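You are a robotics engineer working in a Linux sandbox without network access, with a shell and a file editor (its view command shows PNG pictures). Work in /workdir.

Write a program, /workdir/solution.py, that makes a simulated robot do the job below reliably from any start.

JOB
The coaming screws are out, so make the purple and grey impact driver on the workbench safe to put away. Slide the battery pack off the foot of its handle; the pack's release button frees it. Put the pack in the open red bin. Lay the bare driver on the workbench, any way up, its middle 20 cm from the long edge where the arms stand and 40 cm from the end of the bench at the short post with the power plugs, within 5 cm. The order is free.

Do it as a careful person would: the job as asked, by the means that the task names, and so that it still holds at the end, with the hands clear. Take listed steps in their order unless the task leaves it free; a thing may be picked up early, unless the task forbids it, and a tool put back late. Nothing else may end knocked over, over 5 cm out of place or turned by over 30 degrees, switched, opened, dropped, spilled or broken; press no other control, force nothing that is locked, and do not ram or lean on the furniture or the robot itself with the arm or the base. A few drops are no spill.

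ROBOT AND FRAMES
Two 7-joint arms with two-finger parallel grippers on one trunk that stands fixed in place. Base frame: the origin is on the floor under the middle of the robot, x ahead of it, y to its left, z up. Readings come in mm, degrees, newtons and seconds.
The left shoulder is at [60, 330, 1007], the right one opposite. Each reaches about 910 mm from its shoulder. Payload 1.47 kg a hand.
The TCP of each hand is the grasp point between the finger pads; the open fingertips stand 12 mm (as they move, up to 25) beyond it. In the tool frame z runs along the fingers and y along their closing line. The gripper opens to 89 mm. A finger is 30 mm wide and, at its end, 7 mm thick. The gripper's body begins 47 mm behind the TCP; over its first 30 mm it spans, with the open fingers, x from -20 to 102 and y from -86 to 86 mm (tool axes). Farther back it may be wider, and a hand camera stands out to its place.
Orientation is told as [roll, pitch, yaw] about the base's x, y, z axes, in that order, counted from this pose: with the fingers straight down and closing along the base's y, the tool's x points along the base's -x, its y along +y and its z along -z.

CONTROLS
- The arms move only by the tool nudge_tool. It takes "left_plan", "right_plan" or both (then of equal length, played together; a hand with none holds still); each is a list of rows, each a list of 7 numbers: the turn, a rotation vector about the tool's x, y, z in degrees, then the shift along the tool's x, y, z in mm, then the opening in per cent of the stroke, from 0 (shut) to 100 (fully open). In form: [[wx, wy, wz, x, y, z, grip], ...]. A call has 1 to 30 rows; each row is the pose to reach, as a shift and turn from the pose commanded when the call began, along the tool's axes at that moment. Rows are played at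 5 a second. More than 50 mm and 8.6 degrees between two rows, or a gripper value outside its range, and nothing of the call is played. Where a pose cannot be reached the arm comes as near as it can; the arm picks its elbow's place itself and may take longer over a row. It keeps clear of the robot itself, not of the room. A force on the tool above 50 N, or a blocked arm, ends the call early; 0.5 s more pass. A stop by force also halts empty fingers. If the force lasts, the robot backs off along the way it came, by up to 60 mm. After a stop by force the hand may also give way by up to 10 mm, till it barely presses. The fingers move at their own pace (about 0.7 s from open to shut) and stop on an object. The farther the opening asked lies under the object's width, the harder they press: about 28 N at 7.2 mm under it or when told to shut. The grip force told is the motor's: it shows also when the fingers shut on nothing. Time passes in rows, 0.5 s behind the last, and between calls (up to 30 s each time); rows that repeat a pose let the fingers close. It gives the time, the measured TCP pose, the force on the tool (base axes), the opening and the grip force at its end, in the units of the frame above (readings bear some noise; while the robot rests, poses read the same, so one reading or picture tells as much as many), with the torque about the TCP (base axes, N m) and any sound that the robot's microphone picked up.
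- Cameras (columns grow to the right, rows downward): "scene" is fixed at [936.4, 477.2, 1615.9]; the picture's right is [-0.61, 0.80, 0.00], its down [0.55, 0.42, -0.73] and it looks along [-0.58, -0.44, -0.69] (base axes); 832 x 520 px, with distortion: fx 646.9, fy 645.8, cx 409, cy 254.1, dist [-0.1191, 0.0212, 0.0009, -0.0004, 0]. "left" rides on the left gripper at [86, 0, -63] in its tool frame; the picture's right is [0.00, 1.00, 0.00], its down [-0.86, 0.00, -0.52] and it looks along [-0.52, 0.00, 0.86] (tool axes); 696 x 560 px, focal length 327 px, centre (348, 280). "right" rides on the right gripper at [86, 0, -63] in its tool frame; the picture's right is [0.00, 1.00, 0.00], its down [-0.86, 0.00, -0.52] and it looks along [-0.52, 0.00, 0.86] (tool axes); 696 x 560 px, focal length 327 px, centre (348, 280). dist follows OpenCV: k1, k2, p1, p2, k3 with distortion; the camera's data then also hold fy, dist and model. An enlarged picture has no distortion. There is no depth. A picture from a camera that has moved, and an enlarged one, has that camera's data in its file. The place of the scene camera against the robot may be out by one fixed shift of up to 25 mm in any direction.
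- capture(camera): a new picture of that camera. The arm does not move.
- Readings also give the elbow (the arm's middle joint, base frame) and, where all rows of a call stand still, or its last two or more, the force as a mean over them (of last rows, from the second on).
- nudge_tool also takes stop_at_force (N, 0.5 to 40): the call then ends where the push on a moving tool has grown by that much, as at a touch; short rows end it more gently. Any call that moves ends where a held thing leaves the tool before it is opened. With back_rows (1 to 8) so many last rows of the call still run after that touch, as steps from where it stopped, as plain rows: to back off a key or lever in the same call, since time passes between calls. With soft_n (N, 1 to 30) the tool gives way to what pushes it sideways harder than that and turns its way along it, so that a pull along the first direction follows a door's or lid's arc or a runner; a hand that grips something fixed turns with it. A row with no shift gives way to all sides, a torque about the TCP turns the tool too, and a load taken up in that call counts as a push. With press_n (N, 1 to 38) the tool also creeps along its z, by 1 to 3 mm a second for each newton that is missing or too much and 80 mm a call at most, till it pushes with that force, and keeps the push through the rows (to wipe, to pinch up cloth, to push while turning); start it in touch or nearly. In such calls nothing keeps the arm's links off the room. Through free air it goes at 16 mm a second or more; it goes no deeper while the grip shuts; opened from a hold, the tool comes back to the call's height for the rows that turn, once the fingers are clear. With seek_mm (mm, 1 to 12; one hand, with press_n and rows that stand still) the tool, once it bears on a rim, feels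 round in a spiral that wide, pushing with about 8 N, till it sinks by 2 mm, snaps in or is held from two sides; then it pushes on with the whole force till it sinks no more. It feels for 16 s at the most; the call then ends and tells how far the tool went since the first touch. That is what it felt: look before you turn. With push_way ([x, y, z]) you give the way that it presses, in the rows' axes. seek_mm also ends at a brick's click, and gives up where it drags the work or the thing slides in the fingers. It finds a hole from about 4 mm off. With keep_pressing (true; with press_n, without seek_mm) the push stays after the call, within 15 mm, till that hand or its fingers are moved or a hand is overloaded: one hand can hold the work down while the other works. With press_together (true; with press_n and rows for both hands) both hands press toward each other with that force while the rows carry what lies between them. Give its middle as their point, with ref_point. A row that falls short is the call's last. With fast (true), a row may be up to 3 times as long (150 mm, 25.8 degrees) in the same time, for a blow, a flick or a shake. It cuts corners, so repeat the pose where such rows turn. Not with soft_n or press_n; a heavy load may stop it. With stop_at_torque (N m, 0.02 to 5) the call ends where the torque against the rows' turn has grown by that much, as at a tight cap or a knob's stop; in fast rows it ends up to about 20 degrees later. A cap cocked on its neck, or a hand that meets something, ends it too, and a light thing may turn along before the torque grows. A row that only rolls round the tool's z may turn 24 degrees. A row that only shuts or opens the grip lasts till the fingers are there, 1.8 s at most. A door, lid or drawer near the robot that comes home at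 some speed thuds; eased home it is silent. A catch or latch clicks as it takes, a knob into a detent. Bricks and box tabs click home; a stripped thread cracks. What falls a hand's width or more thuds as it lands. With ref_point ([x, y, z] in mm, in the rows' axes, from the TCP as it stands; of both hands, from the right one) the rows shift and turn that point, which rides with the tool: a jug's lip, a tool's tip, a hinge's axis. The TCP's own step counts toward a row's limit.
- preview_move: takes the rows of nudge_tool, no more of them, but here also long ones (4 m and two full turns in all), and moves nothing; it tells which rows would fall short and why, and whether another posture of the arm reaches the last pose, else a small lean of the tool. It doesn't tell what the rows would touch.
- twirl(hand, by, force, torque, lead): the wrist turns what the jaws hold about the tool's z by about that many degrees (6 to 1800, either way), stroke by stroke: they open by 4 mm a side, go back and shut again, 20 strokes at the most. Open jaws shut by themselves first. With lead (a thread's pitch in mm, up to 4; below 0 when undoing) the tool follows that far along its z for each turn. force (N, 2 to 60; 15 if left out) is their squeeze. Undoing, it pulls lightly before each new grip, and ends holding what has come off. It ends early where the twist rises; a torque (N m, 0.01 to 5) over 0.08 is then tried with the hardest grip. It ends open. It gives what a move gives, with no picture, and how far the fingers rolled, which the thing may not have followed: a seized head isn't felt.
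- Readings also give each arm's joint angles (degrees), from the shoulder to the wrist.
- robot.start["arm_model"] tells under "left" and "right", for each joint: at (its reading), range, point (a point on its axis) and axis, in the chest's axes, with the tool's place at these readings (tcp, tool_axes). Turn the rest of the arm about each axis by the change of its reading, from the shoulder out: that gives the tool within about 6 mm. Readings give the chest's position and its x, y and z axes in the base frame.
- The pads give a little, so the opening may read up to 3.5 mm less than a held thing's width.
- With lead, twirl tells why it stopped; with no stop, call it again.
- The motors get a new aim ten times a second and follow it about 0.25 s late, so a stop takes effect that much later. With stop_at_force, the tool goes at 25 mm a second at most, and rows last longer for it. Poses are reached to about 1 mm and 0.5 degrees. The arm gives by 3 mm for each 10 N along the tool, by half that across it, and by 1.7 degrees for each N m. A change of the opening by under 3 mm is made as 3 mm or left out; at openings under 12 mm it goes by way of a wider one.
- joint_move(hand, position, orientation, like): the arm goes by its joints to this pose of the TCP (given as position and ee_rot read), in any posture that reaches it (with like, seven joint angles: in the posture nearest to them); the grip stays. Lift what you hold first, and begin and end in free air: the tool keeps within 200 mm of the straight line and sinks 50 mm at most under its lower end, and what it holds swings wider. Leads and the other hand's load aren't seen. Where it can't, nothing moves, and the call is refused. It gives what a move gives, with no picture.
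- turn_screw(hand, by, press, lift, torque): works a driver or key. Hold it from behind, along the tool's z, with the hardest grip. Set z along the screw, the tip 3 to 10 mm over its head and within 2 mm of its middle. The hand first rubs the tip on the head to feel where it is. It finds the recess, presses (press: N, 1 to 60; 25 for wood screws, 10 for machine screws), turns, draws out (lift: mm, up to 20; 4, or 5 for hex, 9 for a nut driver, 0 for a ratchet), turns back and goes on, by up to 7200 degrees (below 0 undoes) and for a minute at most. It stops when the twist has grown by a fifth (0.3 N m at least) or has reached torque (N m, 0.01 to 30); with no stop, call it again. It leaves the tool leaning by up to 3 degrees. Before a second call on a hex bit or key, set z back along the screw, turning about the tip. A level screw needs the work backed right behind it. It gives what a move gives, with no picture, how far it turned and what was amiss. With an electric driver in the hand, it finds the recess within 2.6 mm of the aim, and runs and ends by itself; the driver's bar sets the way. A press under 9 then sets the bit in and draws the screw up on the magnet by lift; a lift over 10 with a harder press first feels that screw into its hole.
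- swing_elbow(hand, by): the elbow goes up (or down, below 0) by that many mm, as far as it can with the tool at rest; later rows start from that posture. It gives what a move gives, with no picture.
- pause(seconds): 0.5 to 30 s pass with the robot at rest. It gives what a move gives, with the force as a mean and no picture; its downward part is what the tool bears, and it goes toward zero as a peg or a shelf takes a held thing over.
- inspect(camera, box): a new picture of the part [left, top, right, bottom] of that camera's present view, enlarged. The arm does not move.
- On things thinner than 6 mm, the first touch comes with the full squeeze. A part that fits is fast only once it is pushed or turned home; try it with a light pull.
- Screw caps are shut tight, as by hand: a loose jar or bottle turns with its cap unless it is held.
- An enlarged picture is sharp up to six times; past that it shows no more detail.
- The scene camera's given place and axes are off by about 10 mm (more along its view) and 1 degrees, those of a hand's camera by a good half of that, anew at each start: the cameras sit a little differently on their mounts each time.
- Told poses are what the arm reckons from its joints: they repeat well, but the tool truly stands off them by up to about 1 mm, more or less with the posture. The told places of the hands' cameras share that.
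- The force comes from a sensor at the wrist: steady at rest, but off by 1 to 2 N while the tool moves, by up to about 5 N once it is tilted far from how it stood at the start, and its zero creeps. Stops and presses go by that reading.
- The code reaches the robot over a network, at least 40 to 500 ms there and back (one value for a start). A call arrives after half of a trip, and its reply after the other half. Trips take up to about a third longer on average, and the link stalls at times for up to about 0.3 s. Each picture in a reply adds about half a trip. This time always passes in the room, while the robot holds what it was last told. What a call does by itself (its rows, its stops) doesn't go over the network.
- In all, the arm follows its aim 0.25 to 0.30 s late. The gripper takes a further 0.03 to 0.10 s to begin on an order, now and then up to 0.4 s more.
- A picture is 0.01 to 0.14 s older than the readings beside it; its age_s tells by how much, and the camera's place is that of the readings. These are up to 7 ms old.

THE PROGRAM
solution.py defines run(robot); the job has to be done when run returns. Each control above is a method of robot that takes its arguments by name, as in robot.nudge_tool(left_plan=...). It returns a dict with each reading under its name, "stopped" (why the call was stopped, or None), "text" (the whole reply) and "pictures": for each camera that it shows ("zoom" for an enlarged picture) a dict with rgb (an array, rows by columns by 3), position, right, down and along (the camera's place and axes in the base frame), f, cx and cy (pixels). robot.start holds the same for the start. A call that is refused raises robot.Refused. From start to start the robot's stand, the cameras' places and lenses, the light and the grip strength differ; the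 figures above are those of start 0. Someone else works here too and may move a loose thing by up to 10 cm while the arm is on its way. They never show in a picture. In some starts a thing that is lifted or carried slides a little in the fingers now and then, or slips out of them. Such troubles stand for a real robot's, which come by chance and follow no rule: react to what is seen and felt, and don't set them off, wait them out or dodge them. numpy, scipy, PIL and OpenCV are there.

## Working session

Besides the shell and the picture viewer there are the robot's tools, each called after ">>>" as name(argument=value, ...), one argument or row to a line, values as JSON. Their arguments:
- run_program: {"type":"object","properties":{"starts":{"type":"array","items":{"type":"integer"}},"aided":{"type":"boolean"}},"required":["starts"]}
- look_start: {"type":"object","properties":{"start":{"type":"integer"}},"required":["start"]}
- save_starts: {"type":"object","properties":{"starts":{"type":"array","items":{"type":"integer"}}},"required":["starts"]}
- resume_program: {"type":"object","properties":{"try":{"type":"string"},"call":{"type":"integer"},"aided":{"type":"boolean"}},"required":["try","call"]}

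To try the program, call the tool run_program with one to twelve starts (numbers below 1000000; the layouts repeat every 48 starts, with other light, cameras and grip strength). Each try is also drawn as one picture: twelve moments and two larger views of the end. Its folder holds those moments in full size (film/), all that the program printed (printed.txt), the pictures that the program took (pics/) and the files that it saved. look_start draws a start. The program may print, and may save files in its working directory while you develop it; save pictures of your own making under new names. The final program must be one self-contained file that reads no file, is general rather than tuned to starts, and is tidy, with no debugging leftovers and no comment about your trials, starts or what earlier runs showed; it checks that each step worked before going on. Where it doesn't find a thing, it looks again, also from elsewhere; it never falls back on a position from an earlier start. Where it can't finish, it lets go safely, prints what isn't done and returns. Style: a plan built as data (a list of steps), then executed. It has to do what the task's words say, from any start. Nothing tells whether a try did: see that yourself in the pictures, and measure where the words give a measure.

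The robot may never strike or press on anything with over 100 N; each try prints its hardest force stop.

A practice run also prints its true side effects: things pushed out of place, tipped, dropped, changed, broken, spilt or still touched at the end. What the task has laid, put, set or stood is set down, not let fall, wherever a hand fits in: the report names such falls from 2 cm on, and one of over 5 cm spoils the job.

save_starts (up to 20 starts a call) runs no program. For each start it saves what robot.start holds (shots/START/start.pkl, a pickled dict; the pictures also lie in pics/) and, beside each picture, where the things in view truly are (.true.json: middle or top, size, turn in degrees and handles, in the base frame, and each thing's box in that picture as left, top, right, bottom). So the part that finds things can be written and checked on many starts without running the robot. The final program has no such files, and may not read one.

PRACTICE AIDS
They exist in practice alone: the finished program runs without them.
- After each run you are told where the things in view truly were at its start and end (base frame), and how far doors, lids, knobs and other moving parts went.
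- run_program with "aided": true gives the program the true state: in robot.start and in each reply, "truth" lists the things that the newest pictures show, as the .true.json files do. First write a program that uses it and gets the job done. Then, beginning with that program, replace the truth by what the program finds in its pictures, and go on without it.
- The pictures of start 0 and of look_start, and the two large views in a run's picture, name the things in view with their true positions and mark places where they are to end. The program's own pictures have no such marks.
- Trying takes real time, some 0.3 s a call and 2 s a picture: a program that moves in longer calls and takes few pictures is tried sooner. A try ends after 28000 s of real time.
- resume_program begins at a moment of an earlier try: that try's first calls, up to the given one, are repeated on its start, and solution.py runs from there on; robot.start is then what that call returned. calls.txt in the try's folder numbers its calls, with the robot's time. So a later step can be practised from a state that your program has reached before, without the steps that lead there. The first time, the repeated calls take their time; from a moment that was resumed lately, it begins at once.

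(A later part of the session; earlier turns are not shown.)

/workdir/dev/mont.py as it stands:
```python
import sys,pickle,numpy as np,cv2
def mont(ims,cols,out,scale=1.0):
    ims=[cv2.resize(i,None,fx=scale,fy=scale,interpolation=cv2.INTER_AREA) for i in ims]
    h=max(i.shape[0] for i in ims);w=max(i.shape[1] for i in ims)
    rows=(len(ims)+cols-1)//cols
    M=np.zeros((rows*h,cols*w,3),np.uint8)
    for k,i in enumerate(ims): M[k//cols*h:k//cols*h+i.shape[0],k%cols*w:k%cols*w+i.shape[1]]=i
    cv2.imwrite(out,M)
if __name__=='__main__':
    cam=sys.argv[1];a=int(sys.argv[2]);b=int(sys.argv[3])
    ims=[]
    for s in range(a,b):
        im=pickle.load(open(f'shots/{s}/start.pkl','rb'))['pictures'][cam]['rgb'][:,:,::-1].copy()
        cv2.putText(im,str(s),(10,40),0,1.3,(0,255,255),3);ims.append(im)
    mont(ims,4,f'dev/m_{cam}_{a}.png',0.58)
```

```bash
cd /workdir && wc -l src/*.py dev/tail.py && cat src/a_motion.py src/b_vision.py
```

```text
   83 src/a_motion.py
  179 src/b_vision.py
   84 src/c_things.py
  208 src/d_cell.py
  253 src/e_steps.py
   53 dev/tail.py
  860 total
"""Takes the battery pack off the impact driver, puts it in the red bin and lays the driver at its place.

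The pack only slides while its button is held, and the button lies on the face that leads. So the left
fingertips prop the pack's back, while the edge of one right fingertip holds the button in and rocks onto
the nose of the driver's foot, which moves the pack along its rails and past the latch.

Lengths are in mm, angles in degrees, forces in N.
"""
import itertools
import math
from collections import namedtuple

import cv2
import numpy as np
from scipy.spatial import ConvexHull
from scipy.spatial.transform import Rotation

UP = np.array([0.0, 0.0, 1.0])
STILL = np.zeros(3)
FINGERS_DOWN = np.diag([-1.0, 1.0, -1.0])
STROKE = 89.0


class Trouble(Exception):
    """A step did not have the effect that it should have."""


def require(condition, trouble):
    if not condition:
        raise Trouble(trouble)


# ---------------------------------------------------------------- geometry

def unit(vector):
    return np.asarray(vector, float) / np.linalg.norm(vector)


def level(vector):
    """The horizontal part of a vector."""
    return vector - UP * vector[2]


def turn(rotvec):
    return Rotation.from_rotvec(rotvec, degrees=True).as_matrix()


def heading(degrees):
    return turn(UP * degrees)[:, 0]


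def tool_axes(camera_side, lean=STILL):
    """Fingers down, the camera toward camera_side, the wrist off the vertical by lean per unit of height."""
    z = -unit(UP + lean)
    y = unit(np.cross(z, camera_side))
    return np.column_stack([np.cross(y, z), y, z])


class Pose:
    def __init__(self, position, axes):
        self.position, self.axes = np.asarray(position, float), np.asarray(axes, float)

    def __call__(self, *local):
        """The base-frame place of a point, or of a list of points, given in this frame."""
        return self.position + np.squeeze(np.array(local, float)) @ self.axes.T

    def local(self, point):
        return (point - self.position) @ self.axes

    def shifted(self, by):
        return Pose(self.position + by, self.axes)

    def direction(self, axis):
        """The horizontal direction of one of the axes."""
        return unit(level(self.axes[:, axis]))

    def near(self, other, distance, angle):
        twist = Rotation.from_matrix(self.axes.T @ other.axes).magnitude()
        return np.linalg.norm(self.position - other.position) <= distance and math.degrees(twist) <= angle

    def carried(self, start, end):
        """Where this frame gets to if it rides on a frame that goes from start to end."""
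        return Pose(end(start.local(self.position)), end.axes @ start.axes.T @ self.axes)


# ---------------------------------------------------------------- seeing

COLOURS = ("purple", "red", "dark")
EDGE_DIRECTIONS = 12


def ramp(values, low, high):
    return np.clip((values - low) / (high - low), 0, 1).astype(np.float32)


class View:
    """A hand camera's picture, with maps of its colours and edges."""

    def __init__(self, picture, shift=STILL):
        self.origin = np.array(picture["position"], float) + shift
        self.axes = np.array([picture["right"], picture["down"], picture["along"]], float)
        self.focal = picture["f"]
        self.centre = np.array([picture["cx"], picture["cy"]]) - 0.5
        rgb = cv2.GaussianBlur(np.asarray(picture["rgb"], np.float32), (0, 0), 0.8)
        self.height, self.width = rgb.shape[:2]
        red, green, blue = np.moveaxis(rgb, 2, 0)
        total = red + green + blue + 30
        purple = (np.minimum(red, blue) - green - 0.5 * np.maximum(red - blue, 0)) / total
        self.colours = np.stack([ramp(purple, 0.02, 0.07),
                                 ramp((red - np.maximum(green, blue)) / total, 0.07, 0.14),
                                 1 - ramp(total / np.percentile(total, 70), 0.45, 0.8)])
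        self.log_rgb = np.log(rgb + 12)
        self.open = np.ones(total.shape, np.uint8)
        self.edge_maps = {}

    def project(self, points):
        local = (points - self.origin) @ self.axes.T
        return self.centre + self.focal * local[..., :2] / np.maximum(local[..., 2:], 1.0)

    def on_level(self, pixels, height):
        """Where the rays through these pixels meet a horizontal plane."""
        rays = ((pixels - self.centre) / self.focal) @ self.axes[:2] + self.axes[2]
        return self.origin + rays * (height - self.origin[2]) / np.minimum(rays[..., 2:], -1e-3)

    def edges(self, blur):
        """For each direction, how clearly the picture changes along it and not across it."""
        if blur not in self.edge_maps:
            smooth = cv2.GaussianBlur(self.log_rgb, (0, 0), 0.5 + 0.25 * blur)
            dx, dy = (cv2.Sobel(smooth, cv2.CV_32F, i, 1 - i) * (0.12 + 0.03 * blur) for i in (1, 0))
            xx, yy, xy = (dx * dx).sum(2), (dy * dy).sum(2), (dx * dy).sum(2)
            size = np.sqrt(xx + yy) + 1e-6
            weight = size / (size + 0.08)
            maps = []
            for angle in np.arange(EDGE_DIRECTIONS) * 2 * math.pi / EDGE_DIRECTIONS:
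                match = ((xx - yy) * math.cos(angle) + 2 * xy * math.sin(angle)) / size ** 2
                maps.append(cv2.GaussianBlur(weight * np.maximum(match, 0) ** 2, (0, 0), blur))
            self.edge_maps[blur] = np.stack(maps)
        return self.edge_maps[blur]

    def sample(self, maps, layers, pixels):
        """Interpolated values of the given layers at the pixels; 0 outside the picture."""
        x, y = np.moveaxis(pixels, -1, 0)
        inside = (x >= 0) & (x <= self.width - 1) & (y >= 0) & (y <= self.height - 1)
        stacked = maps.reshape(-1, self.width)
        return inside * cv2.remap(stacked, x.astype(np.float32), (y + layers * self.height).astype(np.float32),
                                  cv2.INTER_LINEAR)

    def shows(self, pixels):
        x, y = np.round(np.clip(pixels, -1, (self.width, self.height))).astype(int).T
        return np.pad(self.open, (0, 1))[y, x] > 0

    def cover(self, points):
        """Leaves the part of the picture that these points enclose out of all matching."""
        cv2.fillConvexPoly(self.open, cv2.convexHull(np.round(self.project(points)).astype(np.int32)), 0)

    def patches(self, colour, least):
        """Pixel lists of the connected areas of a colour, largest first."""
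        mask = (self.colours[COLOURS.index(colour)] > 0.5).astype(np.uint8) * self.open
        count, labels, stats, _ = cv2.connectedComponentsWithStats(mask)
        order = sorted(range(1, count), key=lambda i: -stats[i, cv2.CC_STAT_AREA])
        return [np.argwhere(labels == i)[:, ::-1] for i in order if stats[i, cv2.CC_STAT_AREA] >= least]


class Shape:
    """A rigid thing as convex parts, each a (colour, corner points) pair."""

    def __init__(self, *parts):
        self.parts = [(colour, np.array(corners, float)) for colour, corners in parts]
        self.faces = [ConvexHull(corners).equations for _, corners in self.parts]

    def hidden(self, eye, points):
        """Which of the points lie behind or inside a part, seen from eye (all in the thing's frame)."""
        rays = points - eye
        result = np.zeros(len(points), bool)
        for faces in self.faces:
            slope = rays @ faces[:, :3].T
            depth = -(faces[:, :3] @ eye + faces[:, 3] + 0.3) / np.where(abs(slope) < 1e-9, 1e-9, slope)
            enter = np.where(slope < 0, depth, 0).max(1)
            result |= enter < np.minimum(np.where(slope >= 0, depth, np.inf).min(1), 1)
        return result

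    def marks(self, pose, view, spacing):
        """Points that the view should show: on the parts' outlines, and on their coloured faces.

        Each of the two sets comes with the layers of the edge or colour maps that its points belong in."""
        eye = pose.local(view.origin)
        rim, skin = [], [np.empty((0, 4))]
        for (colour, corners), faces in zip(self.parts, self.faces):
            pixels = view.project(pose(corners))
            ring = cv2.convexHull(pixels.astype(np.float32), returnPoints=False)[:, 0]
            along = np.roll(pixels[ring], -1, 0) - pixels[ring]
            ends = np.append(0, np.cumsum(np.linalg.norm(along, axis=1)))
            at = np.arange(spacing / 2, ends[-1], max(spacing, ends[-1] / 400))
            side = np.searchsorted(ends, at) - 1
            share = ((at - ends[side]) / np.diff(ends)[side])[:, None]
            points = corners[ring[side]] * (1 - share) + corners[np.roll(ring, -1)[side]] * share
            normals = np.arctan2(along[side, 0], -along[side, 1]) / math.pi * EDGE_DIRECTIONS
            rim.append(np.column_stack([points, np.round(normals) % EDGE_DIRECTIONS]))
            if colour in COLOURS:
                rays = points + (corners.mean(0) - points) * np.resize([0.15, 0.5], len(at))[:, None] - eye
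                slope = np.minimum(rays @ faces[:, :3].T, 0)
                depth = np.where(slope < 0, -(faces[:, :3] @ eye + faces[:, 3]) / (slope - 1e-9), 0).max(1)
                skin.append(np.column_stack([eye + rays * depth[:, None], np.full(len(at), COLOURS.index(colour))]))
        result = []
        for marks in (np.vstack(rim), np.vstack(skin)):
            marks = marks[~self.hidden(eye, marks[:, :3])]
            points = pose.position + marks[:, :3] @ pose.axes.T
            shown = view.shows(view.project(points))
            result.append((points[shown], marks[shown, 3], len(points)))
        return result

    def fit(self, pose, views, motions, steps, in_sight=0.3):
        """Moves the pose by the motions, each a (spin, shift) pair, till it matches the views best.

        Returns the pose and a score from 0 to 1, which suffers if less than in_sight of the thing shows."""
        grid = np.array(list(itertools.product(range(-3, 4), repeat=len(motions))), float)
        motions = np.array(motions, float)
        score = 0.0
        for step in steps:
            spins, shifts = step * grid @ motions[:, 0], step * grid @ motions[:, 1]
            totals = -1e-6 * (grid ** 2).sum(1)
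            for view in views:
                step_pixels = step * view.focal / np.linalg.norm(pose.position - view.origin)
                blur = min((0.7, 1.5, 3.0, 6.0), key=lambda b: abs(b - step_pixels / 2))
                marks = self.marks(pose, view, 3 + 2 * blur)
                for (points, layers, count), maps, weight in zip(marks, (view.edges(blur), view.colours), (0.75, 0.25)):
                    if len(points):
                        moved = points + shifts[:, None] + np.cross(np.radians(spins)[:, None], points - pose.position)
                        found = view.sample(maps, layers, view.project(moved)).sum(1)
                        totals += weight * found / max(len(points), in_sight * count) / len(views)
            best = totals.argmax()
            pose, score = Pose(pose.position + shifts[best], turn(spins[best]) @ pose.axes), totals[best]
        return pose, float(score)


def block(xs, ys, zs):
    return list(itertools.product(xs, ys, zs))


def rounded(half_x, half_y, radius):
    """Outline of a rectangle with round corners."""
    return [(sx * (half_x - radius + radius * math.cos(a)), sy * (half_y - radius + radius * math.sin(a)))
            for sx in (-1, 1) for sy in (-1, 1) for a in np.linspace(0, math.pi / 2, 4)]


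def fingers(gap):
    """The ends of the open fingers, in tool axes."""
    return Shape(*[("dark", [(x, side * (gap / 2 + y), z - 8) for x, z in rounded(15, 20, 3) for y in (0, 6.5)])
                   for side in (-1, 1)])


def tip_reach(gap):
    """How far the fingertips stand beyond the TCP."""
    return 25 - 13 * (gap / STROKE) ** 2


def gripper_outline(gap):
    """The parts of the gripper that hide things from its camera, in tool axes."""
    half, tip = gap / 2, tip_reach(gap)
    return [block((-20, 28), (-70, 70), (-55, -45))] + [
        block((-16, 16), (side * (half - 1), side * (half + 9)), (tip - 45, tip + 1))
        + block((-16, 16), (side * (half + 5), side * (half + 45)), (-50, tip - 48)) for side in (-1, 1)]
```

```bash
cd /workdir && cat src/c_things.py src/d_cell.py
```

```text
def layer(outline, *levels):
    """A solid across a driver's upright axis; each level is (height, inset of the outline)."""
    return [(u - math.copysign(inset, u), v, w - math.copysign(inset, w)) for u, w in outline for v, inset in levels]


def oval(u, v, half_u, half_w):
    return [(u + half_u * math.cos(a), v, half_w * math.sin(a)) for a in np.arange(16) * math.pi / 8]


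def barrel(*sections):
    """A round part on the bit's axis; each section is (place along the axis, radius)."""
    return [(u, 160 + r * math.cos(a), r * math.sin(a)) for u, r in sections for a in np.arange(20) * math.pi / 10]


# The driver's frame has its origin in the middle of the fitted pack, u along the bit and v up the handle.
PACK_PARTS = (
    ("grey", layer(rounded(57, 38, 7), (-22, 2), (-20, 0), (-4, 0))),
    ("purple", layer(rounded(57, 38, 7), (-4, 0), (9.5, 0), (11.5, 2))),
    ("grey", block((-43, 45), (11.5, 22), (-28, 28))),
    ("grey", block((57, 61.5), (-3.5, 9.5), (-15, 15))),
)
BODY_PARTS = (
    ("grey", block((-44, 36), (12.8, 22), (-34, 34))),
    ("grey", layer(rounded(52.5, 35, 14), (22, 0), (29, 0)) + oval(-22, 48, 24, 19)),
    ("grey", oval(-22, 48, 22, 17) + oval(-16, 130, 22, 17)),
    ("grey", barrel((-64, 25), (-46, 31))),
    ("purple", barrel((-46, 31), (1, 31))),
    ("grey", barrel((1, 31), (14, 28), (24, 18))),
    ("grey", barrel((24, 10), (46, 10))),
    ("grey", barrel((46, 4.5), (130, 3.5))),
)
BIN_PARTS = (
    ("red", block((-117, 115), (-72, 72), (0, 3))),
    ("red", block((-117, 117), (-75, -72), (0, 125))),
    ("red", block((-117, 117), (72, 75), (0, 125))),
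    ("red", block((-117, -105), (-72, 72), (0, 125))),
    ("red", block((114, 117), (-72, 72), (0, 65))),
)
# The bench's frame has its origin at the corner between the arms' edge and the plug end.
BENCH_END = Shape(("wood", block((0, 422), (0, 600), (-1, 0))))

ON_THE_BENCH = [(STILL, (1, 0, 0)), (STILL, (0, 1, 0)), (0.7 * UP, STILL)]
FINE_STEPS = (2, 1, 0.4)


def by_score(match):
    return match[1]


class Thing:
    """Something loose on the bench: its shape, its telling colour and the ways in which it can rest."""

    def __init__(self, name, parts, colour, mark, rests, least_score):
        self.name, self.shape, self.colour = name, Shape(*parts), colour
        self.mark, self.least_score = np.array(mark, float), least_score
        self.rests = [(turn(spin), height) for spin, height in rests]

    def follow(self, pose, view, motions=ON_THE_BENCH):
        """The best match close to the given pose, as (pose, score)."""
        return max((self.shape.fit(pose, [view], motions, first + FINE_STEPS) for first in ((), (5,))), key=by_score)

    def search(self, view, top):
        """The best match anywhere in the view on a surface of height top, as (pose, score)."""
        rough = []
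        for patch in view.patches(self.colour, 60)[:4]:
            for (axes, height), yaw in itertools.product(self.rests, range(0, 360, 20)):
                axes = turn(UP * yaw) @ axes
                mark = axes @ self.mark
                place = view.on_level(patch, top + height + mark[2]).mean(0) - mark
                if 200 < place[0] < 950 and abs(place[1]) < 750:
                    rough.append(self.shape.fit(Pose(place, axes), [view], ON_THE_BENCH, (7,), in_sight=0.7))
        fine = [self.shape.fit(pose, [view], ON_THE_BENCH, (5,) + FINE_STEPS, in_sight=0.7)
                for pose, _ in sorted(rough, key=by_score)[-6:]]
        return max(fine, key=by_score, default=(None, 0.0))


ON_ITS_SIDE = ((-3, 0, 0), 38)
DRIVER = Thing("the driver", PACK_PARTS + BODY_PARTS, "purple", (-22, 160, 15), [ON_ITS_SIDE], 0.33)
BODY = Thing("the bare driver", BODY_PARTS, "purple", (-22, 160, 15), [ON_ITS_SIDE], 0.33)
PACK = Thing("the pack", PACK_PARTS, "purple", (0, 4, 0),
             [ON_ITS_SIDE, ((183, 0, 0), 38), ((90, 0, 0), 22), ((-90, 0, 0), 22)], 0.33)
BIN = Thing("the bin", BIN_PARTS, "red", (0, 0, 60), [((0, 0, 0), 0)], 0.33)


# ---------------------------------------------------------------- the robot

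NOMINAL_BENCH_HEIGHT = 800.0
TRAVEL_HEIGHT = 215.0
EASY_REACH = 620.0


class Hand:
    def __init__(self, cell, side):
        self.cell, self.side = cell, side
        self.outward = 1.0 if side == "left" else -1.0
        self.shoulder = np.array([60.0, 330.0 * self.outward, 1007.0])
        self.opening = self.gap
        self.camera_shift = STILL
        self.taken_from = None

    def reading(self, name):
        return np.array(self.cell.readings[f"{self.side}_{name}"], float)

    @property
    def pose(self):
        axes = Rotation.from_euler("xyz", self.reading("ee_rot"), degrees=True).as_matrix() @ FINGERS_DOWN
        return Pose(self.reading("position"), axes)

    @property
    def force(self):
        return self.reading("wrist_force")

    @property
    def gap(self):
        return float(self.reading("finger_gap"))

    @property
    def holding(self):
        return self.opening == 0 and self.gap > 15

    def tilt_and_yaw(self, axes):
        """Splits tool axes into a tilt and a yaw that lies within this wrist's range."""
        normal = np.cross(-UP, axes[:, 2])
        size = np.linalg.norm(normal)
        tilt = normal / max(size, 1e-9) * math.degrees(math.atan2(size, -axes[2, 2]))
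        flat = turn(-tilt) @ axes @ FINGERS_DOWN
        lowest = 160 * self.outward - 180
        return tilt, lowest + (math.degrees(math.atan2(flat[1, 0], flat[0, 0])) - lowest) % 360

    def rows(self, start, path):
        grip = min(100.0, 100 * self.opening / STROKE)
        return [[*Rotation.from_matrix(start.axes.T @ pose.axes).as_rotvec(degrees=True).tolist(),
                 *start.local(pose.position).tolist(), grip] for pose in path]

    def move(self, goal, step=35.0, twist=8.0, rest=1, **options):
        """Goes straight to the goal, step mm and twist degrees a row at most. Returns why it stopped, if it did."""
        start = self.pose
        (tilt, yaw), (end_tilt, end_yaw) = self.tilt_and_yaw(start.axes), self.tilt_and_yaw(goal.axes)
        way, angle = goal.position - start.position, math.hypot(*(end_tilt - tilt), end_yaw - yaw)
        count = max(1, math.ceil(max(np.linalg.norm(way) / step, angle / twist)))
        path = [Pose(start.position + way * share,
                     turn(tilt + (end_tilt - tilt) * share) @ turn(UP * (yaw + (end_yaw - yaw) * share)) @ FINGERS_DOWN)
                for share in np.minimum(np.arange(1, count + rest + 1) / count, 1)]
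        for first in range(0, len(path), 30):
            part = path[first:first + 30]
            stopped = self.cell.call("nudge_tool", **{self.side + "_plan": self.rows(start, part)}, **options)["stopped"]
            if stopped:
                return stopped
            start = part[-1]
        return None

    def go(self, goal, slack=10.0, **options):
        """A move that has to arrive."""
        stopped = self.move(goal, **options)
        require(not stopped, f"the {self.side} hand was stopped: {stopped}")
        require(self.pose.near(goal, slack, slack), f"the {self.side} hand fell short")

    def set_fingers(self, opening):
        self.opening = opening
        self.move(self.pose, rest=2)

    def rise(self, step=35.0):
        missing = self.cell.top + TRAVEL_HEIGHT - self.pose.position[2]
        if missing > 50:
            self.go(self.pose.shifted(UP * (missing - 20)), slack=40, step=step, rest=0)

    def travel(self, goal, **options):
        """Goes to a pose above the things on the bench."""
        self.rise()
        self.go(goal, slack=40, **options)

    def lean_to_reach(self, point):
        """The lean toward the shoulder that brings a far point within reach."""
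        back = level(self.shoulder - point)
        return unit(back) * np.clip((np.linalg.norm(back) - EASY_REACH) / 300, 0, 0.45)

    def look(self):
        tool = self.pose
        picture = self.cell.call("capture", camera=self.side)["pictures"][self.side]
        view = View(picture, tool.axes @ self.camera_shift)
        for part in gripper_outline(self.gap):
            view.cover(tool(part))
        return view

    def calibrate(self):
        """Finds where the camera really sits from where the open fingers appear in its picture."""
        tool = self.pose
        view = View(self.cell.call("capture", camera=self.side)["pictures"][self.side])
        seen, score = fingers(self.gap).fit(tool, [view], [(STILL, axis) for axis in view.axes], (4, 2, 1, 0.5, 0.25))
        self.camera_shift = -tool.local(seen.position)
        return score > 0.45

    def lookouts(self):
        """Poses from which the camera sees this hand's side of the bench, and the middle."""
        return [Pose((x, y * self.outward, self.cell.top + 320), tool_axes(heading(side * self.outward)))
                for x, y, side in ((470, 280, 60), (400, 170, 170), (450, 330, 150), (520, 60, 40))]

    def park(self):
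        self.travel(self.lookouts()[0])


class Cell:
    """The robot, and what it knows of the bench and the things on it."""

    def __init__(self, robot):
        self.robot, self.readings, self.sounds = robot, robot.start, []
        self.left, self.right = Hand(self, "left"), Hand(self, "right")
        self.top, self.corner = NOMINAL_BENCH_HEIGHT, None
        self.places = {}
        self.unlatched, self.presses = False, 0

    def call(self, control, **arguments):
        reply = getattr(self.robot, control)(**arguments)
        if "left_position" in reply:
            self.readings = reply
        self.sounds += [line for line in reply["text"].splitlines() if line.startswith("heard")]
        return reply

    def heard(self, sound):
        return any(sound in line for line in self.sounds)

    def spot(self, thing, view):
        """The thing's pose on the bench if the view shows it, else None."""
        matches = [thing.search(view, self.top)]
        if thing in self.places:
            matches.append(thing.follow(self.places[thing], view))
        pose, score = max(matches, key=by_score)
        if score < thing.least_score:
            return None
        self.places[thing] = pose
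        return pose

    def find(self, thing, hand):
        """Looks for the thing from where the hand is, then from elsewhere."""
        for lookout in [None] + hand.lookouts():
            if lookout:
                hand.travel(lookout)
            pose = self.spot(thing, hand.look())
            if pose:
                return pose
        raise Trouble(f"{thing.name} is not to be seen")

    def hover(self, thing, hand, aim, height=170):
        """Brings the hand over the tool pose aim(thing's pose), looking again till the thing stays put."""
        pose = self.places.get(thing) or self.find(thing, hand)
        for _ in range(4):
            tool = aim(pose)
            hand.travel(tool.shifted(height * tool.axes[:, 2] / tool.axes[2, 2]))
            before, pose = pose, self.find(thing, hand)
            if pose.near(before, 20, 10):
                return pose
        raise Trouble(f"{thing.name} does not stay put")

    def confirm(self, thing, hand):
        """A close look that the thing still lies where the hand was aimed at."""
        pose, score = thing.follow(self.places[thing], hand.look())
        require(score > 0.8 * thing.least_score and pose.near(self.places[thing], 6, 5), f"{thing.name} has moved")
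        return pose

    def grasp(self, thing, hand, aim, widths):
        """Takes hold of the thing, with the tool at aim(thing's pose); returns that pose of the thing."""
        pose = self.hover(thing, hand, aim)
        tool = aim(pose)
        hand.go(tool.shifted(65 * tool.axes[:, 2] / tool.axes[2, 2]), rest=0)
        hand.go(tool, slack=5, step=5, stop_at_force=8)
        self.confirm(thing, hand)
        hand.taken_from = hand.pose
        hand.set_fingers(0)
        require(widths[0] < hand.gap < widths[1], f"the fingers did not close on {thing.name}")
        return pose

    def let_go(self, hand):
        """Opens the fingers a little, rises clear and opens them fully."""
        hand.set_fingers(min(STROKE, hand.gap + 22))
        hand.move(hand.pose.shifted(-50 * hand.pose.axes[:, 2]), step=15, rest=0)
        hand.opening = STROKE
        hand.rise()

    def clear_hands(self):
        """Sets down what is held where it was taken from, and brings both hands up and aside."""
        for hand in (self.right, self.left):
            if hand.holding:
                lift = UP * max(0.0, hand.pose.position[2] - hand.taken_from.position[2])
                hand.move(hand.taken_from.shifted(lift), step=15, stop_at_force=15)
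                hand.move(hand.taken_from.shifted(-4 * UP), step=5, stop_at_force=14)
            if hand.pose.position[2] < self.top + 130:
                self.let_go(hand)
        for hand in (self.right, self.left):
            hand.opening = STROKE
            hand.park()
```

```bash
cd /workdir && cat src/e_steps.py dev/tail.py; cat dev/vz.py; cat runs/021_start3/log.txt | cut -c1-260 | head -70; ls runs/021_start3 runs/021_start3/pics
```

```text
# ---------------------------------------------------------------- the steps

FROM_LONG_EDGE, FROM_PLUG_END = 200.0, 400.0
DRIVER_MIDDLE = (-4.6, 101.8, 0)
WORK_HEADING = -120.0
LIFT = 12.0
BUTTON_EDGE = (61.5, 9.5, 0)
PACK_BACK = (-57, 3, 2)
PRESS = 41.0
BIN_FLOOR, BIN_RIM = 3.0, 125.0


def survey(cell):
    """Calibrates the hand cameras, and finds the bench's corner at the plug end and its height."""
    views = []
    for hand in (cell.left, cell.right):
        hand.opening = STROKE
        for lookout in [hand.pose] + hand.lookouts():
            hand.travel(lookout)
            if hand.calibrate():
                break
        else:
            raise Trouble(f"the {hand.side} camera does not show its fingers")
    hand = cell.right
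    for lookout in [hand.pose, hand.lookouts()[0]]:
        hand.travel(lookout)
        views.append(hand.look())
    sliding = [(STILL, (1, 0, 0)), (STILL, (0, 1, 0)), (0.25 * UP, STILL)]
    rough = [BENCH_END.fit(Pose((x, y, cell.top), np.eye(3)), views, sliding, (8,))
             for x in range(270, 560, 48) for y in range(-880, -400, 48)]
    cell.corner, score = BENCH_END.fit(max(rough, key=by_score)[0], views, sliding, (4, 2))
    cell.note("bench", views, cell.corner, score)
    require(score > 0.2, "the bench's edges are not to be seen")

    above = Pose(cell.corner(110, 300, tip_reach(STROKE) + 40), hand.pose.axes)
    hand.go(above)
    require(hand.move(above.shifted(-80 * UP), step=2.5, stop_at_force=4), "the bench top was not felt")
    touched = hand.pose.position[2] - tip_reach(STROKE)
    require(abs(touched - cell.top) < 25, "something lies where the bench top was to be felt")
    cell.top = touched
    hand.travel(hand.lookouts()[1])
    cell.find(BIN, cell.left)
    cell.left.park()


def handle_grasp(hand):
    """Aims across the handle, between the foot and the trigger, with the camera over the head."""
    def aim(driver):
        v = driver.direction(1)
        point = driver(-20, 78, 0)
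        lean = hand.lean_to_reach(point)
        return Pose(point, tool_axes(turn(-4.5 * UP) @ v, lean - v * max(0.0, lean @ v - 0.05)))
    return aim


def carry_driver(cell, thing, goal):
    """Takes the driver by its handle and carries it just over the bench to the pose goal(its pose)."""
    hand = cell.right
    pose = cell.grasp(thing, hand, handle_grasp(hand), (36, 54))
    start = hand.pose
    end = start.carried(pose, goal(pose))
    hand.go(start.shifted(UP * (LIFT + 3)), step=6)
    hand.go(Pose(end.position + UP * LIFT, start.axes), step=18, rest=0)
    hand.go(end.shifted(UP * LIFT), twist=6)
    require(hand.holding, f"{thing.name} has left the fingers")
    hand.move(end.shifted(-4 * UP), step=3, stop_at_force=16)
    cell.let_go(hand)
    cell.places[thing] = goal(pose)


def pack_offset(cell, view):
    """How far the pack's front is from its seat on the foot; None if they are not both in view."""
    body = cell.spot(BODY, view)
    if body:
        cell.places[PACK] = body
        pack = cell.spot(PACK, view)
        if pack:
            return np.linalg.norm(pack(BUTTON_EDGE) - body(BUTTON_EDGE))
    return None


def bring_driver(cell):
    """Lays the driver where one hand can get at the pack's back and the other at its button."""
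    if cell.unlatched:
        return
    bin_side = min(cell.places[BIN](corners)[:, 1].min() for _, corners in BIN_PARTS)
    y = min(-125.0, bin_side - 265)
    x = max(485.0, cell.corner(90, y - cell.corner.position[1], 0)[0])
    axes, height = DRIVER.rests[0]
    place = Pose((x, y, cell.top + height), turn(UP * WORK_HEADING) @ axes)
    aim = handle_grasp(cell.right)
    if not cell.hover(DRIVER, cell.right, aim).near(place, 20, 8):
        carry_driver(cell, DRIVER, lambda _: place)
        require(cell.hover(DRIVER, cell.right, aim).near(place, 30, 12), "the driver is not where it was carried to")


def release_latch(cell):
    """Props the pack's back, holds its button in and rocks the same fingertip onto the nose of the foot."""
    if cell.unlatched:
        return
    left, right = cell.left, cell.right
    driver = cell.places[DRIVER]
    u, v = driver.direction(0), driver.direction(1)
    prop_axes = tool_axes(-u, -0.35 * v - 0.25 * u)
    prop_spot = np.array([-15, 0, tip_reach(0)])
    finger_axes = turn(8 * UP) @ tool_axes(v, 0.7 * u)
    overlap = (8, 11, 5)[cell.presses % 3]
    finger_spot = np.array([overlap - 15, math.copysign(STROKE / 2, finger_axes[:, 1] @ u), tip_reach(STROKE)])

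    def prop(back):
        return Pose(driver(PACK_BACK) - back * u - prop_axes @ prop_spot, prop_axes)

    def finger(ahead):
        return Pose(driver(BUTTON_EDGE) + ahead * u - finger_axes @ finger_spot, finger_axes)

    right.go(finger(40).shifted(110 * UP))
    left.opening = 0
    left.travel(prop(18).shifted(140 * UP))
    for hand, ready in ((left, prop(18)), (right, finger(18))):
        hand.go(ready.shifted(55 * UP), rest=0)
        hand.go(ready, slack=5, step=5, rest=2, stop_at_force=8)
    driver = cell.confirm(DRIVER, right)
    left.go(prop(0), step=4)
    right.go(finger(6), step=4, rest=2)

    cell.presses += 1
    cell.sounds.clear()
    unloaded = right.force
    try:
        right.move(finger(-22), step=3, rest=2)
        require(cell.heard("click"), "the release button did not click")
        rocked = 0
        for _ in range(20):
            if cell.heard("pop") or rocked > 36:
                break
            tool, push = right.pose, (right.force - unloaded) @ u
            rock = 3 if push > PRESS - 8 else 0
            span = tool(finger_spot) - left.pose(prop_spot) - driver(BUTTON_EDGE) + driver(PACK_BACK)
            drift = span - u * (span @ u)
            spot = tool(finger_spot) - 0.6 * drift - u * np.clip(1.4 * (PRESS - push), -15, 18)
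            axes = turn(rock * UP) @ tool.axes
            require(not right.move(Pose(spot - axes @ finger_spot, axes), step=3, twist=1, rest=2), "the press was stopped")
            rocked += rock
            cell.note("rock", rocked, right.force - unloaded, drift, span @ u)
    finally:
        push = max(0.0, (right.force - unloaded) @ u)
        shares = np.arange(1, 13) / 12
        cell.call("nudge_tool", **{
            hand.side + "_plan": hand.rows(hand.pose, [hand.pose.shifted(way * share) for share in shares])
            for hand, way in ((left, -u * (push + 12)), (right, u * (0.7 * push + 30)))})
        cell.unlatched = cell.heard("pop")
    right.rise()
    left.rise()
    left.opening = STROKE
    left.park()
    cell.places[BODY] = cell.places.pop(DRIVER)
    cell.hover(BODY, right, handle_grasp(right))
    offset = pack_offset(cell, right.look())
    cell.note("offset", offset)
    cell.unlatched = cell.unlatched or (offset or 0) > 8
    require(cell.unlatched, "the pack is still latched")


def slide_off(cell):
    """Draws the foot back along the pack's rails till the pack stands free."""
    hand = cell.right
    body = cell.grasp(BODY, hand, handle_grasp(hand), (36, 54))
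    u, v = body.direction(0), body.direction(1)
    start = hand.pose
    for way in (-35 * u + 6 * v, -62 * u + 32 * v):
        hand.go(start.shifted(way + UP), slack=20, step=5, stop_at_force=15)
    cell.let_go(hand)
    cell.places[BODY] = body.shifted(way)
    cell.hover(BODY, hand, handle_grasp(hand))
    offset = pack_offset(cell, hand.look())
    cell.note("offset", offset)
    cell.unlatched = offset is None or offset > 8
    require(offset is None or offset > 45, "the pack has not come off the foot")
    hand.park()


def pack_grasp(cell):
    """Aims across the pack's thickness, or across its width if it lies flat, leaning so that the camera rides high."""
    def aim(pack):
        flat = abs(pack.axes[2, 1]) > 0.7
        length = pack.direction(0)
        length = length * math.copysign(1, length @ (pack.position - cell.left.shoulder))
        return Pose(level(pack(2, 0, 0)) + UP * (cell.top + (28 if flat else 64)), tool_axes(length, -0.34 * length))
    return aim


def stow_pack(cell):
    """Stands the pack across the bin, where the leaning hand clears the walls."""
    hand = cell.left
    pack = cell.grasp(PACK, hand, pack_grasp(cell), (28, 82))
    start, unloaded = hand.pose, hand.force
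    hand.go(start.shifted(UP * (BIN_RIM + 30)), step=15)
    cell.note("weight", hand.force - unloaded, hand.gap)

    def aim(box):
        across = box.direction(1) * math.copysign(1, box.axes[0, 1])
        return Pose(box(5, 0, 0) + UP * (start.position[2] - cell.top + BIN_FLOOR), tool_axes(across, -0.34 * across))

    box = cell.hover(BIN, hand, aim, height=BIN_RIM + 35)
    require(hand.holding, "the pack has left the fingers")
    end = aim(box)
    hand.go(end.shifted(UP * (BIN_RIM + 10)), step=10)
    hand.move(end.shifted(UP * 12), step=5, rest=0, stop_at_force=8)
    hand.move(end.shifted(UP * -8), step=2, stop_at_force=7)
    cell.note("down", hand.pose.position - end.position, hand.force - unloaded)
    hand.look()
    hand.set_fingers(min(STROKE, hand.gap + 22))
    hand.go(hand.pose.shifted(UP * 130), step=15)
    hand.opening = STROKE
    hand.park()
    hand.look()


def lay_driver(cell):
    """Carries the bare driver to its place, turned as it lies."""
    place = cell.corner(FROM_LONG_EDGE, FROM_PLUG_END, 0)

    def miss(body):
        return level(place - body(DRIVER_MIDDLE))

    carry_driver(cell, BODY, lambda body: body.shifted(miss(body)))
    body = cell.hover(BODY, cell.right, handle_grasp(cell.right))
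    require(np.linalg.norm(miss(body)) < 20, "the driver is not at its place")
    cell.right.park()


Step = namedtuple("Step", "task action")

PLAN = [
    Step("find the bench's edges and the bin", survey),
    Step("lay the driver between the hands", bring_driver),
    Step("free the pack with its release button", release_latch),
    Step("slide the pack off the foot", slide_off),
    Step("put the pack in the red bin", stow_pack),
    Step("lay the bare driver at its place", lay_driver),
]


def run(robot):
    cell = Cell(robot)
    for step in PLAN:
        try:
            step.action(cell)
        except Trouble as trouble:
            print(step.task, trouble)
            return


# ======== dev only
import pickle
np.set_printoptions(precision=1, suppress=True, linewidth=200)
LOG = open('log.txt', 'w'); SHOTS = []; TRUTH = {}; LAST = {}
def log(*a): print(*a, file=LOG, flush=True)
def yaw_of(p): return math.degrees(math.atan2(p.axes[1, 0], p.axes[0, 0]))
def true_pose(name):
    if name == 'the bare driver':
        t = TRUTH.get('impact driver')
        if t:
            u = heading(t['yaw']); return np.array(t['centre']) + 4.6 * u - 101.8 * np.cross(UP, u) + 6 * UP, t['yaw'], t['tilt']
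    t = TRUTH.get({'the bin': 'parts bin'}.get(name, 'battery pack'))
    if t: return np.array(t['centre']), t['yaw'] + (270 if name == 'the bin' else 0), t['tilt']
_call = Cell.call
def call(self, control, **kw):
    r = _call(self, control, **kw)
    for x in r.get('truth') or []: TRUTH[x['name']] = x
    LAST['cell'] = self
    if control == 'capture':
        h = getattr(self, kw['camera']); p = dict(r['pictures'][h.side]); p['rgb'] = cv2.imencode('.png', p['rgb'])[1]
        LAST['shot'] = dict(pic=p, side=h.side, gap=h.gap, shift=h.camera_shift, tool=(h.pose.position, h.pose.axes), truth=dict(TRUTH), seen=[x['name'] for x in r.get('truth') or []], uses=[], clock=self.readings['clock'])
        SHOTS.append(LAST['shot'])
    else:
        for h in (self.left, self.right):
            if h.side + '_plan' in kw or kw.get('hand') == h.side:
                log(f"{r['clock']:.0f}", control[:5], h.side[0], h.pose.position.round(), 'yaw', round(h.tilt_and_yaw(h.pose.axes)[1]), 'F', h.force, 'g', h.gap, 'q', h.reading('joint angles').round().astype(int), 'elb', h.reading('elbow').round().astype(int), (r['stopped'] or '')[:150], *[l for l in r['text'].split('\n') if l.startswith('heard')])
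    return r
Cell.call = call
def report(kind, name, pose, score):
    t = true_pose(name); e = ''
    if pose is not None and t:
        d = pose.position - t[0]; u = heading(t[1]); e = f"err u {d @ u:.1f} v {d @ np.cross(UP, u):.1f} yaw {(yaw_of(pose) - t[1] + 180) % 360 - 180:.1f} tilt {t[2]}"
    log('   ', kind, f'#{len(SHOTS) - 1}', name, f'{score:.2f}', '' if pose is None else (pose.position.round(), round(yaw_of(pose))), e)
    if 'shot' in LAST: LAST['shot']['uses'].append((kind, name, None if pose is None else (pose.position, pose.axes), score))
def wrap(kind):
    f = getattr(Thing, kind)
    def g(self, *a, **k):
        pose, score = f(self, *a, **k); report(kind, self.name, pose, score); return pose, score
    setattr(Thing, kind, g)
wrap('follow'); wrap('search')
def note(self, what, *a):
    if what == 'bench':
        t = TRUTH.get('staging bench top'); a = (a[1].position, round(yaw_of(a[1]), 1), round(a[2], 2), t and a[1].position - np.array(t['top']) + [211, 670, 0])
    log('  *', what, *a)
Cell.note = note
_run = run
def run(robot):
    try: _run(robot)
    finally:
        pickle.dump(SHOTS, open('shots.pkl', 'wb'))
        c = LAST['cell']; print('top', round(c.top, 1), 'cams', c.left.camera_shift, c.right.camera_shift, 'presses', c.presses)
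import glob,json,pickle,time,os
exec(''.join(open(f).read() for f in sorted(glob.glob('/workdir/src/[abc]_*.py'))))
np.set_printoptions(precision=1, suppress=True, linewidth=200)
CAM_AT=np.array([86.0,0,-63]); CAM_R=np.array([[0,1.0,0],[-0.856,0,-0.517],[-0.517,0,0.856]])
def load(p):
    p=p.replace('.png',''); d=json.load(open(p+'.json')); d={k:(np.array(v) if isinstance(v,list) else v) for k,v in d.items()}; d['rgb']=cv2.imread(p+'.png')[:,:,::-1].copy(); return d
def toolpose(pic):
    R=Rotation.from_matrix(np.array([pic['right'],pic['down'],pic['along']]).T@CAM_R).as_matrix()
    return Pose(pic['position']-R@CAM_AT,R)
def draw(pic,view,items,box=None,s=2,g=.65):
    im=cv2.resize(np.uint8(255*(pic['rgb'][:,:,::-1]/255.)**g),None,fx=s,fy=s,interpolation=cv2.INTER_CUBIC)
    allp=[]
    for sh,po in items:
        (P,_,_),(Q,_,_)=sh.marks(po,view,3)
        for p in (view.project(P)+.5)*s: cv2.circle(im,(int(p[0]*8),int(p[1]*8)),6,(0,255,0),-1,cv2.LINE_AA,3); allp.append(p)
    if box=='auto':
        c=(np.min(allp,0)+np.max(allp,0))/2/s; return lambda w,h: cv2.getRectSubPix(im,(int(w*s),int(h*s)),tuple(c*s))
    return im if box is None else im[box[1]*s:box[3]*s,box[0]*s:box[2]*s]
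def sheet(ims,cols):
    ims=ims+[0*ims[0]]*(-len(ims)%cols)
    cv2.imwrite('/workdir/dev/m.png',np.vstack([np.hstack(ims[i:i+cols]) for i in range(0,len(ims),cols)]))
Z3=np.zeros(3)
def calib(pic,gap=88.7):
    v=View(pic);T=toolpose(pic);F=fingers(gap);mo=[(Z3,a) for a in v.axes]
    po,s=F.fit(T,[v],mo,(4,2,1,.5,.25))
    return -T.axes.T@(po.position-T.position),s
def cview(pic,off,gap=88.7):
    T=toolpose(pic); v=View(pic,T.axes@off)
    for part in gripper_outline(gap): v.cover(T(part))
    return v
def lying(p,yaw,tilt=-3): return Pose(p,turn(UP*yaw)@turn([tilt,0,0]))
1 nudge l [ 353.  171. 1231.] yaw 0 F [-0.1  0.   0. ] g 88.7 q [  64  -22  -24   91   -9  108 -141] elb [  51  396 1297] 
3 nudge r [ 360. -154. 1149.] yaw 0 F [-0.1  0.   0. ] g 88.7 q [  64  -26  -24  109  -10   95 -139] elb [  42 -415 1292] 
5 nudge r [ 360. -154. 1149.] yaw 0 F [-0.1  0.   0. ] g 88.7 q [  64  -26  -24  109  -10   95 -139] elb [  42 -415 1292] 
12 nudge r [ 470. -280. 1120.] yaw -240 F [ 0.  -0.1  0.3] g 88.7 q [ 18 -12 -10 104  -2  88  69] elb [  54 -342 1304] 
13 nudge r [ 470. -280. 1120.] yaw -240 F [ 0.  -0.1  0.3] g 88.7 q [ 18 -12 -10 104  -2  88  69] elb [  54 -342 1304] 
  * bench [ 428. -468.  800.] 0.0 0.24 [ -7. 172.   0.]
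16 nudge r [ 539. -168.  851.] yaw -240 F [0.2 0.  0.1] g 88.7 q [ 22  15  -4 118   1  47  78] elb [ 179 -285 1276] 
21 nudge r [ 538. -168.  812.] yaw -240 F [ 0.2 -0.3  0.3] g 88.7 q [ 22  19  -4 120   2  41  77] elb [ 196 -278 1266] stopped in row 18 (right hand): the force on the tool changed by as much as was asked; the commanded pose now lies on the row's line, as far 
23 nudge r [ 538. -168.  995.] yaw -240 F [ 0.1 -0.2  0. ] g 88.7 q [ 22   6  -4 106   0  69  78] elb [ 136 -303 1293] 
30 nudge r [ 410. -170. 1113.] yaw -6 F [ 0.3  0.  -0.2] g 88.7 q [  34  -17   -8  110   -2   87 -147] elb [  32 -357 1302] 
31 nudge r [ 401. -169. 1121.] yaw 10 F [ 0.3 -0.3  0. ] g 88.7 q [  36  -18   -9  110   -3   89 -162] elb [  29 -363 1301] 
    search #4 the bin 0.62 (array([569., 304., 800.]), 90) err u 4.4 v 1.2 yaw -0.2 tilt 0
39 nudge l [ 470.  280. 1120.] yaw 240 F [-0.3  0.  -0.1] g 88.7 q [ 19 -12 -11 104  -2  88  69] elb [  53  343 1304] 
40 nudge l [ 470.  280. 1120.] yaw 240 F [-0.3  0.   0.2] g 88.7 q [ 19 -12 -11 104  -2  88  69] elb [  53  343 1304] 
    search #5 the driver 0.53 (array([722., -50., 838.]), 44) err u 3.7 v 0.3 yaw -0.5 tilt 87
44 nudge r [ 627.  -24. 1004.] yaw -51 F [-0.1 -0.3 -0.3] g 88.7 q [  37   26  -12   80    6   64 -104] elb [ 205 -233 1249] 
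    search #6 the driver 0.43 (array([719., -54., 838.]), 43) err u -1.6 v -0.2 yaw -1.2 tilt 87
    follow #6 the driver 0.43 (array([719., -54., 838.]), 43) err u -1.6 v -0.1 yaw -1.2 tilt 87
46 nudge r [ 625.  -24. 1005.] yaw -52 F [ 0.2 -0.2 -0.2] g 88.7 q [  37   26  -12   79    6   65 -103] elb [ 206 -233 1248] 
    search #7 the driver 0.43 (array([718., -55., 838.]), 43) err u -2.4 v -0.0 yaw -1.2 tilt 87
    follow #7 the driver 0.43 (array([718., -55., 838.]), 43) err u -2.4 v 0.0 yaw -1.2 tilt 87
50 nudge r [641. -17. 898.] yaw -52 F [ 0.2 -0.2 -0.4] g 88.7 q [  36   34   -9   85    7   52 -104] elb [ 232 -217 1222] 
54 nudge r [651. -11. 835.] yaw -52 F [-0.1 -0.2 -0.2] g 88.7 q [  34   41   -8   84    7   46 -104] elb [ 254 -206 1195] 
    follow #8 the driver 0.25 (array([719., -53., 838.]), 45) err u -0.9 v 0.3 yaw 1.5 tilt 87
runs/021_start3:
calls.txt
film
film.png
log.txt
pics
printed.txt
shots.pkl
solution.py

runs/021_start3/pics:
000_left.json
000_left.png
000_right.json
000_right.png
000_scene.json
000_scene.png
002_left.json
002_left.png
004_right.json
004_right.png
006_right.json
006_right.png
010_right.json
010_right.png
018_left.json
018_left.png
022_right.json
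022_right.png
024_right.json
024_right.png
027_right.json
027_right.png
031_right.json
031_right.png
```

```bash
cd /workdir && cat dev/show.py; python dev/show.py 3 0.8 "runs/021_start3/pics/004_right.png" "runs/021_start3/pics/006_right.png" "runs/021_start3/pics/010_right.png" "runs/021_start3/pics/022_right.png" "runs/021_start3/pics/027_right.png" "runs/021_start3/pics/031_right.png"
```

```text
import sys; sys.path.insert(0,'/workdir/dev')
from mont import *
import glob
cols=int(sys.argv[1]);sc=float(sys.argv[2])
fs=[f for a in sys.argv[3:] for f in sorted(glob.glob(a))]
ims=[np.uint8(255*(cv2.imread(f)/255.)**0.75) for f in fs]
for i,f in zip(ims,fs): cv2.putText(i,f.split('/')[-1][:-4],(5,25),0,.8,(0,255,255),2)
mont(ims,cols,'/workdir/dev/m.png',sc)
```

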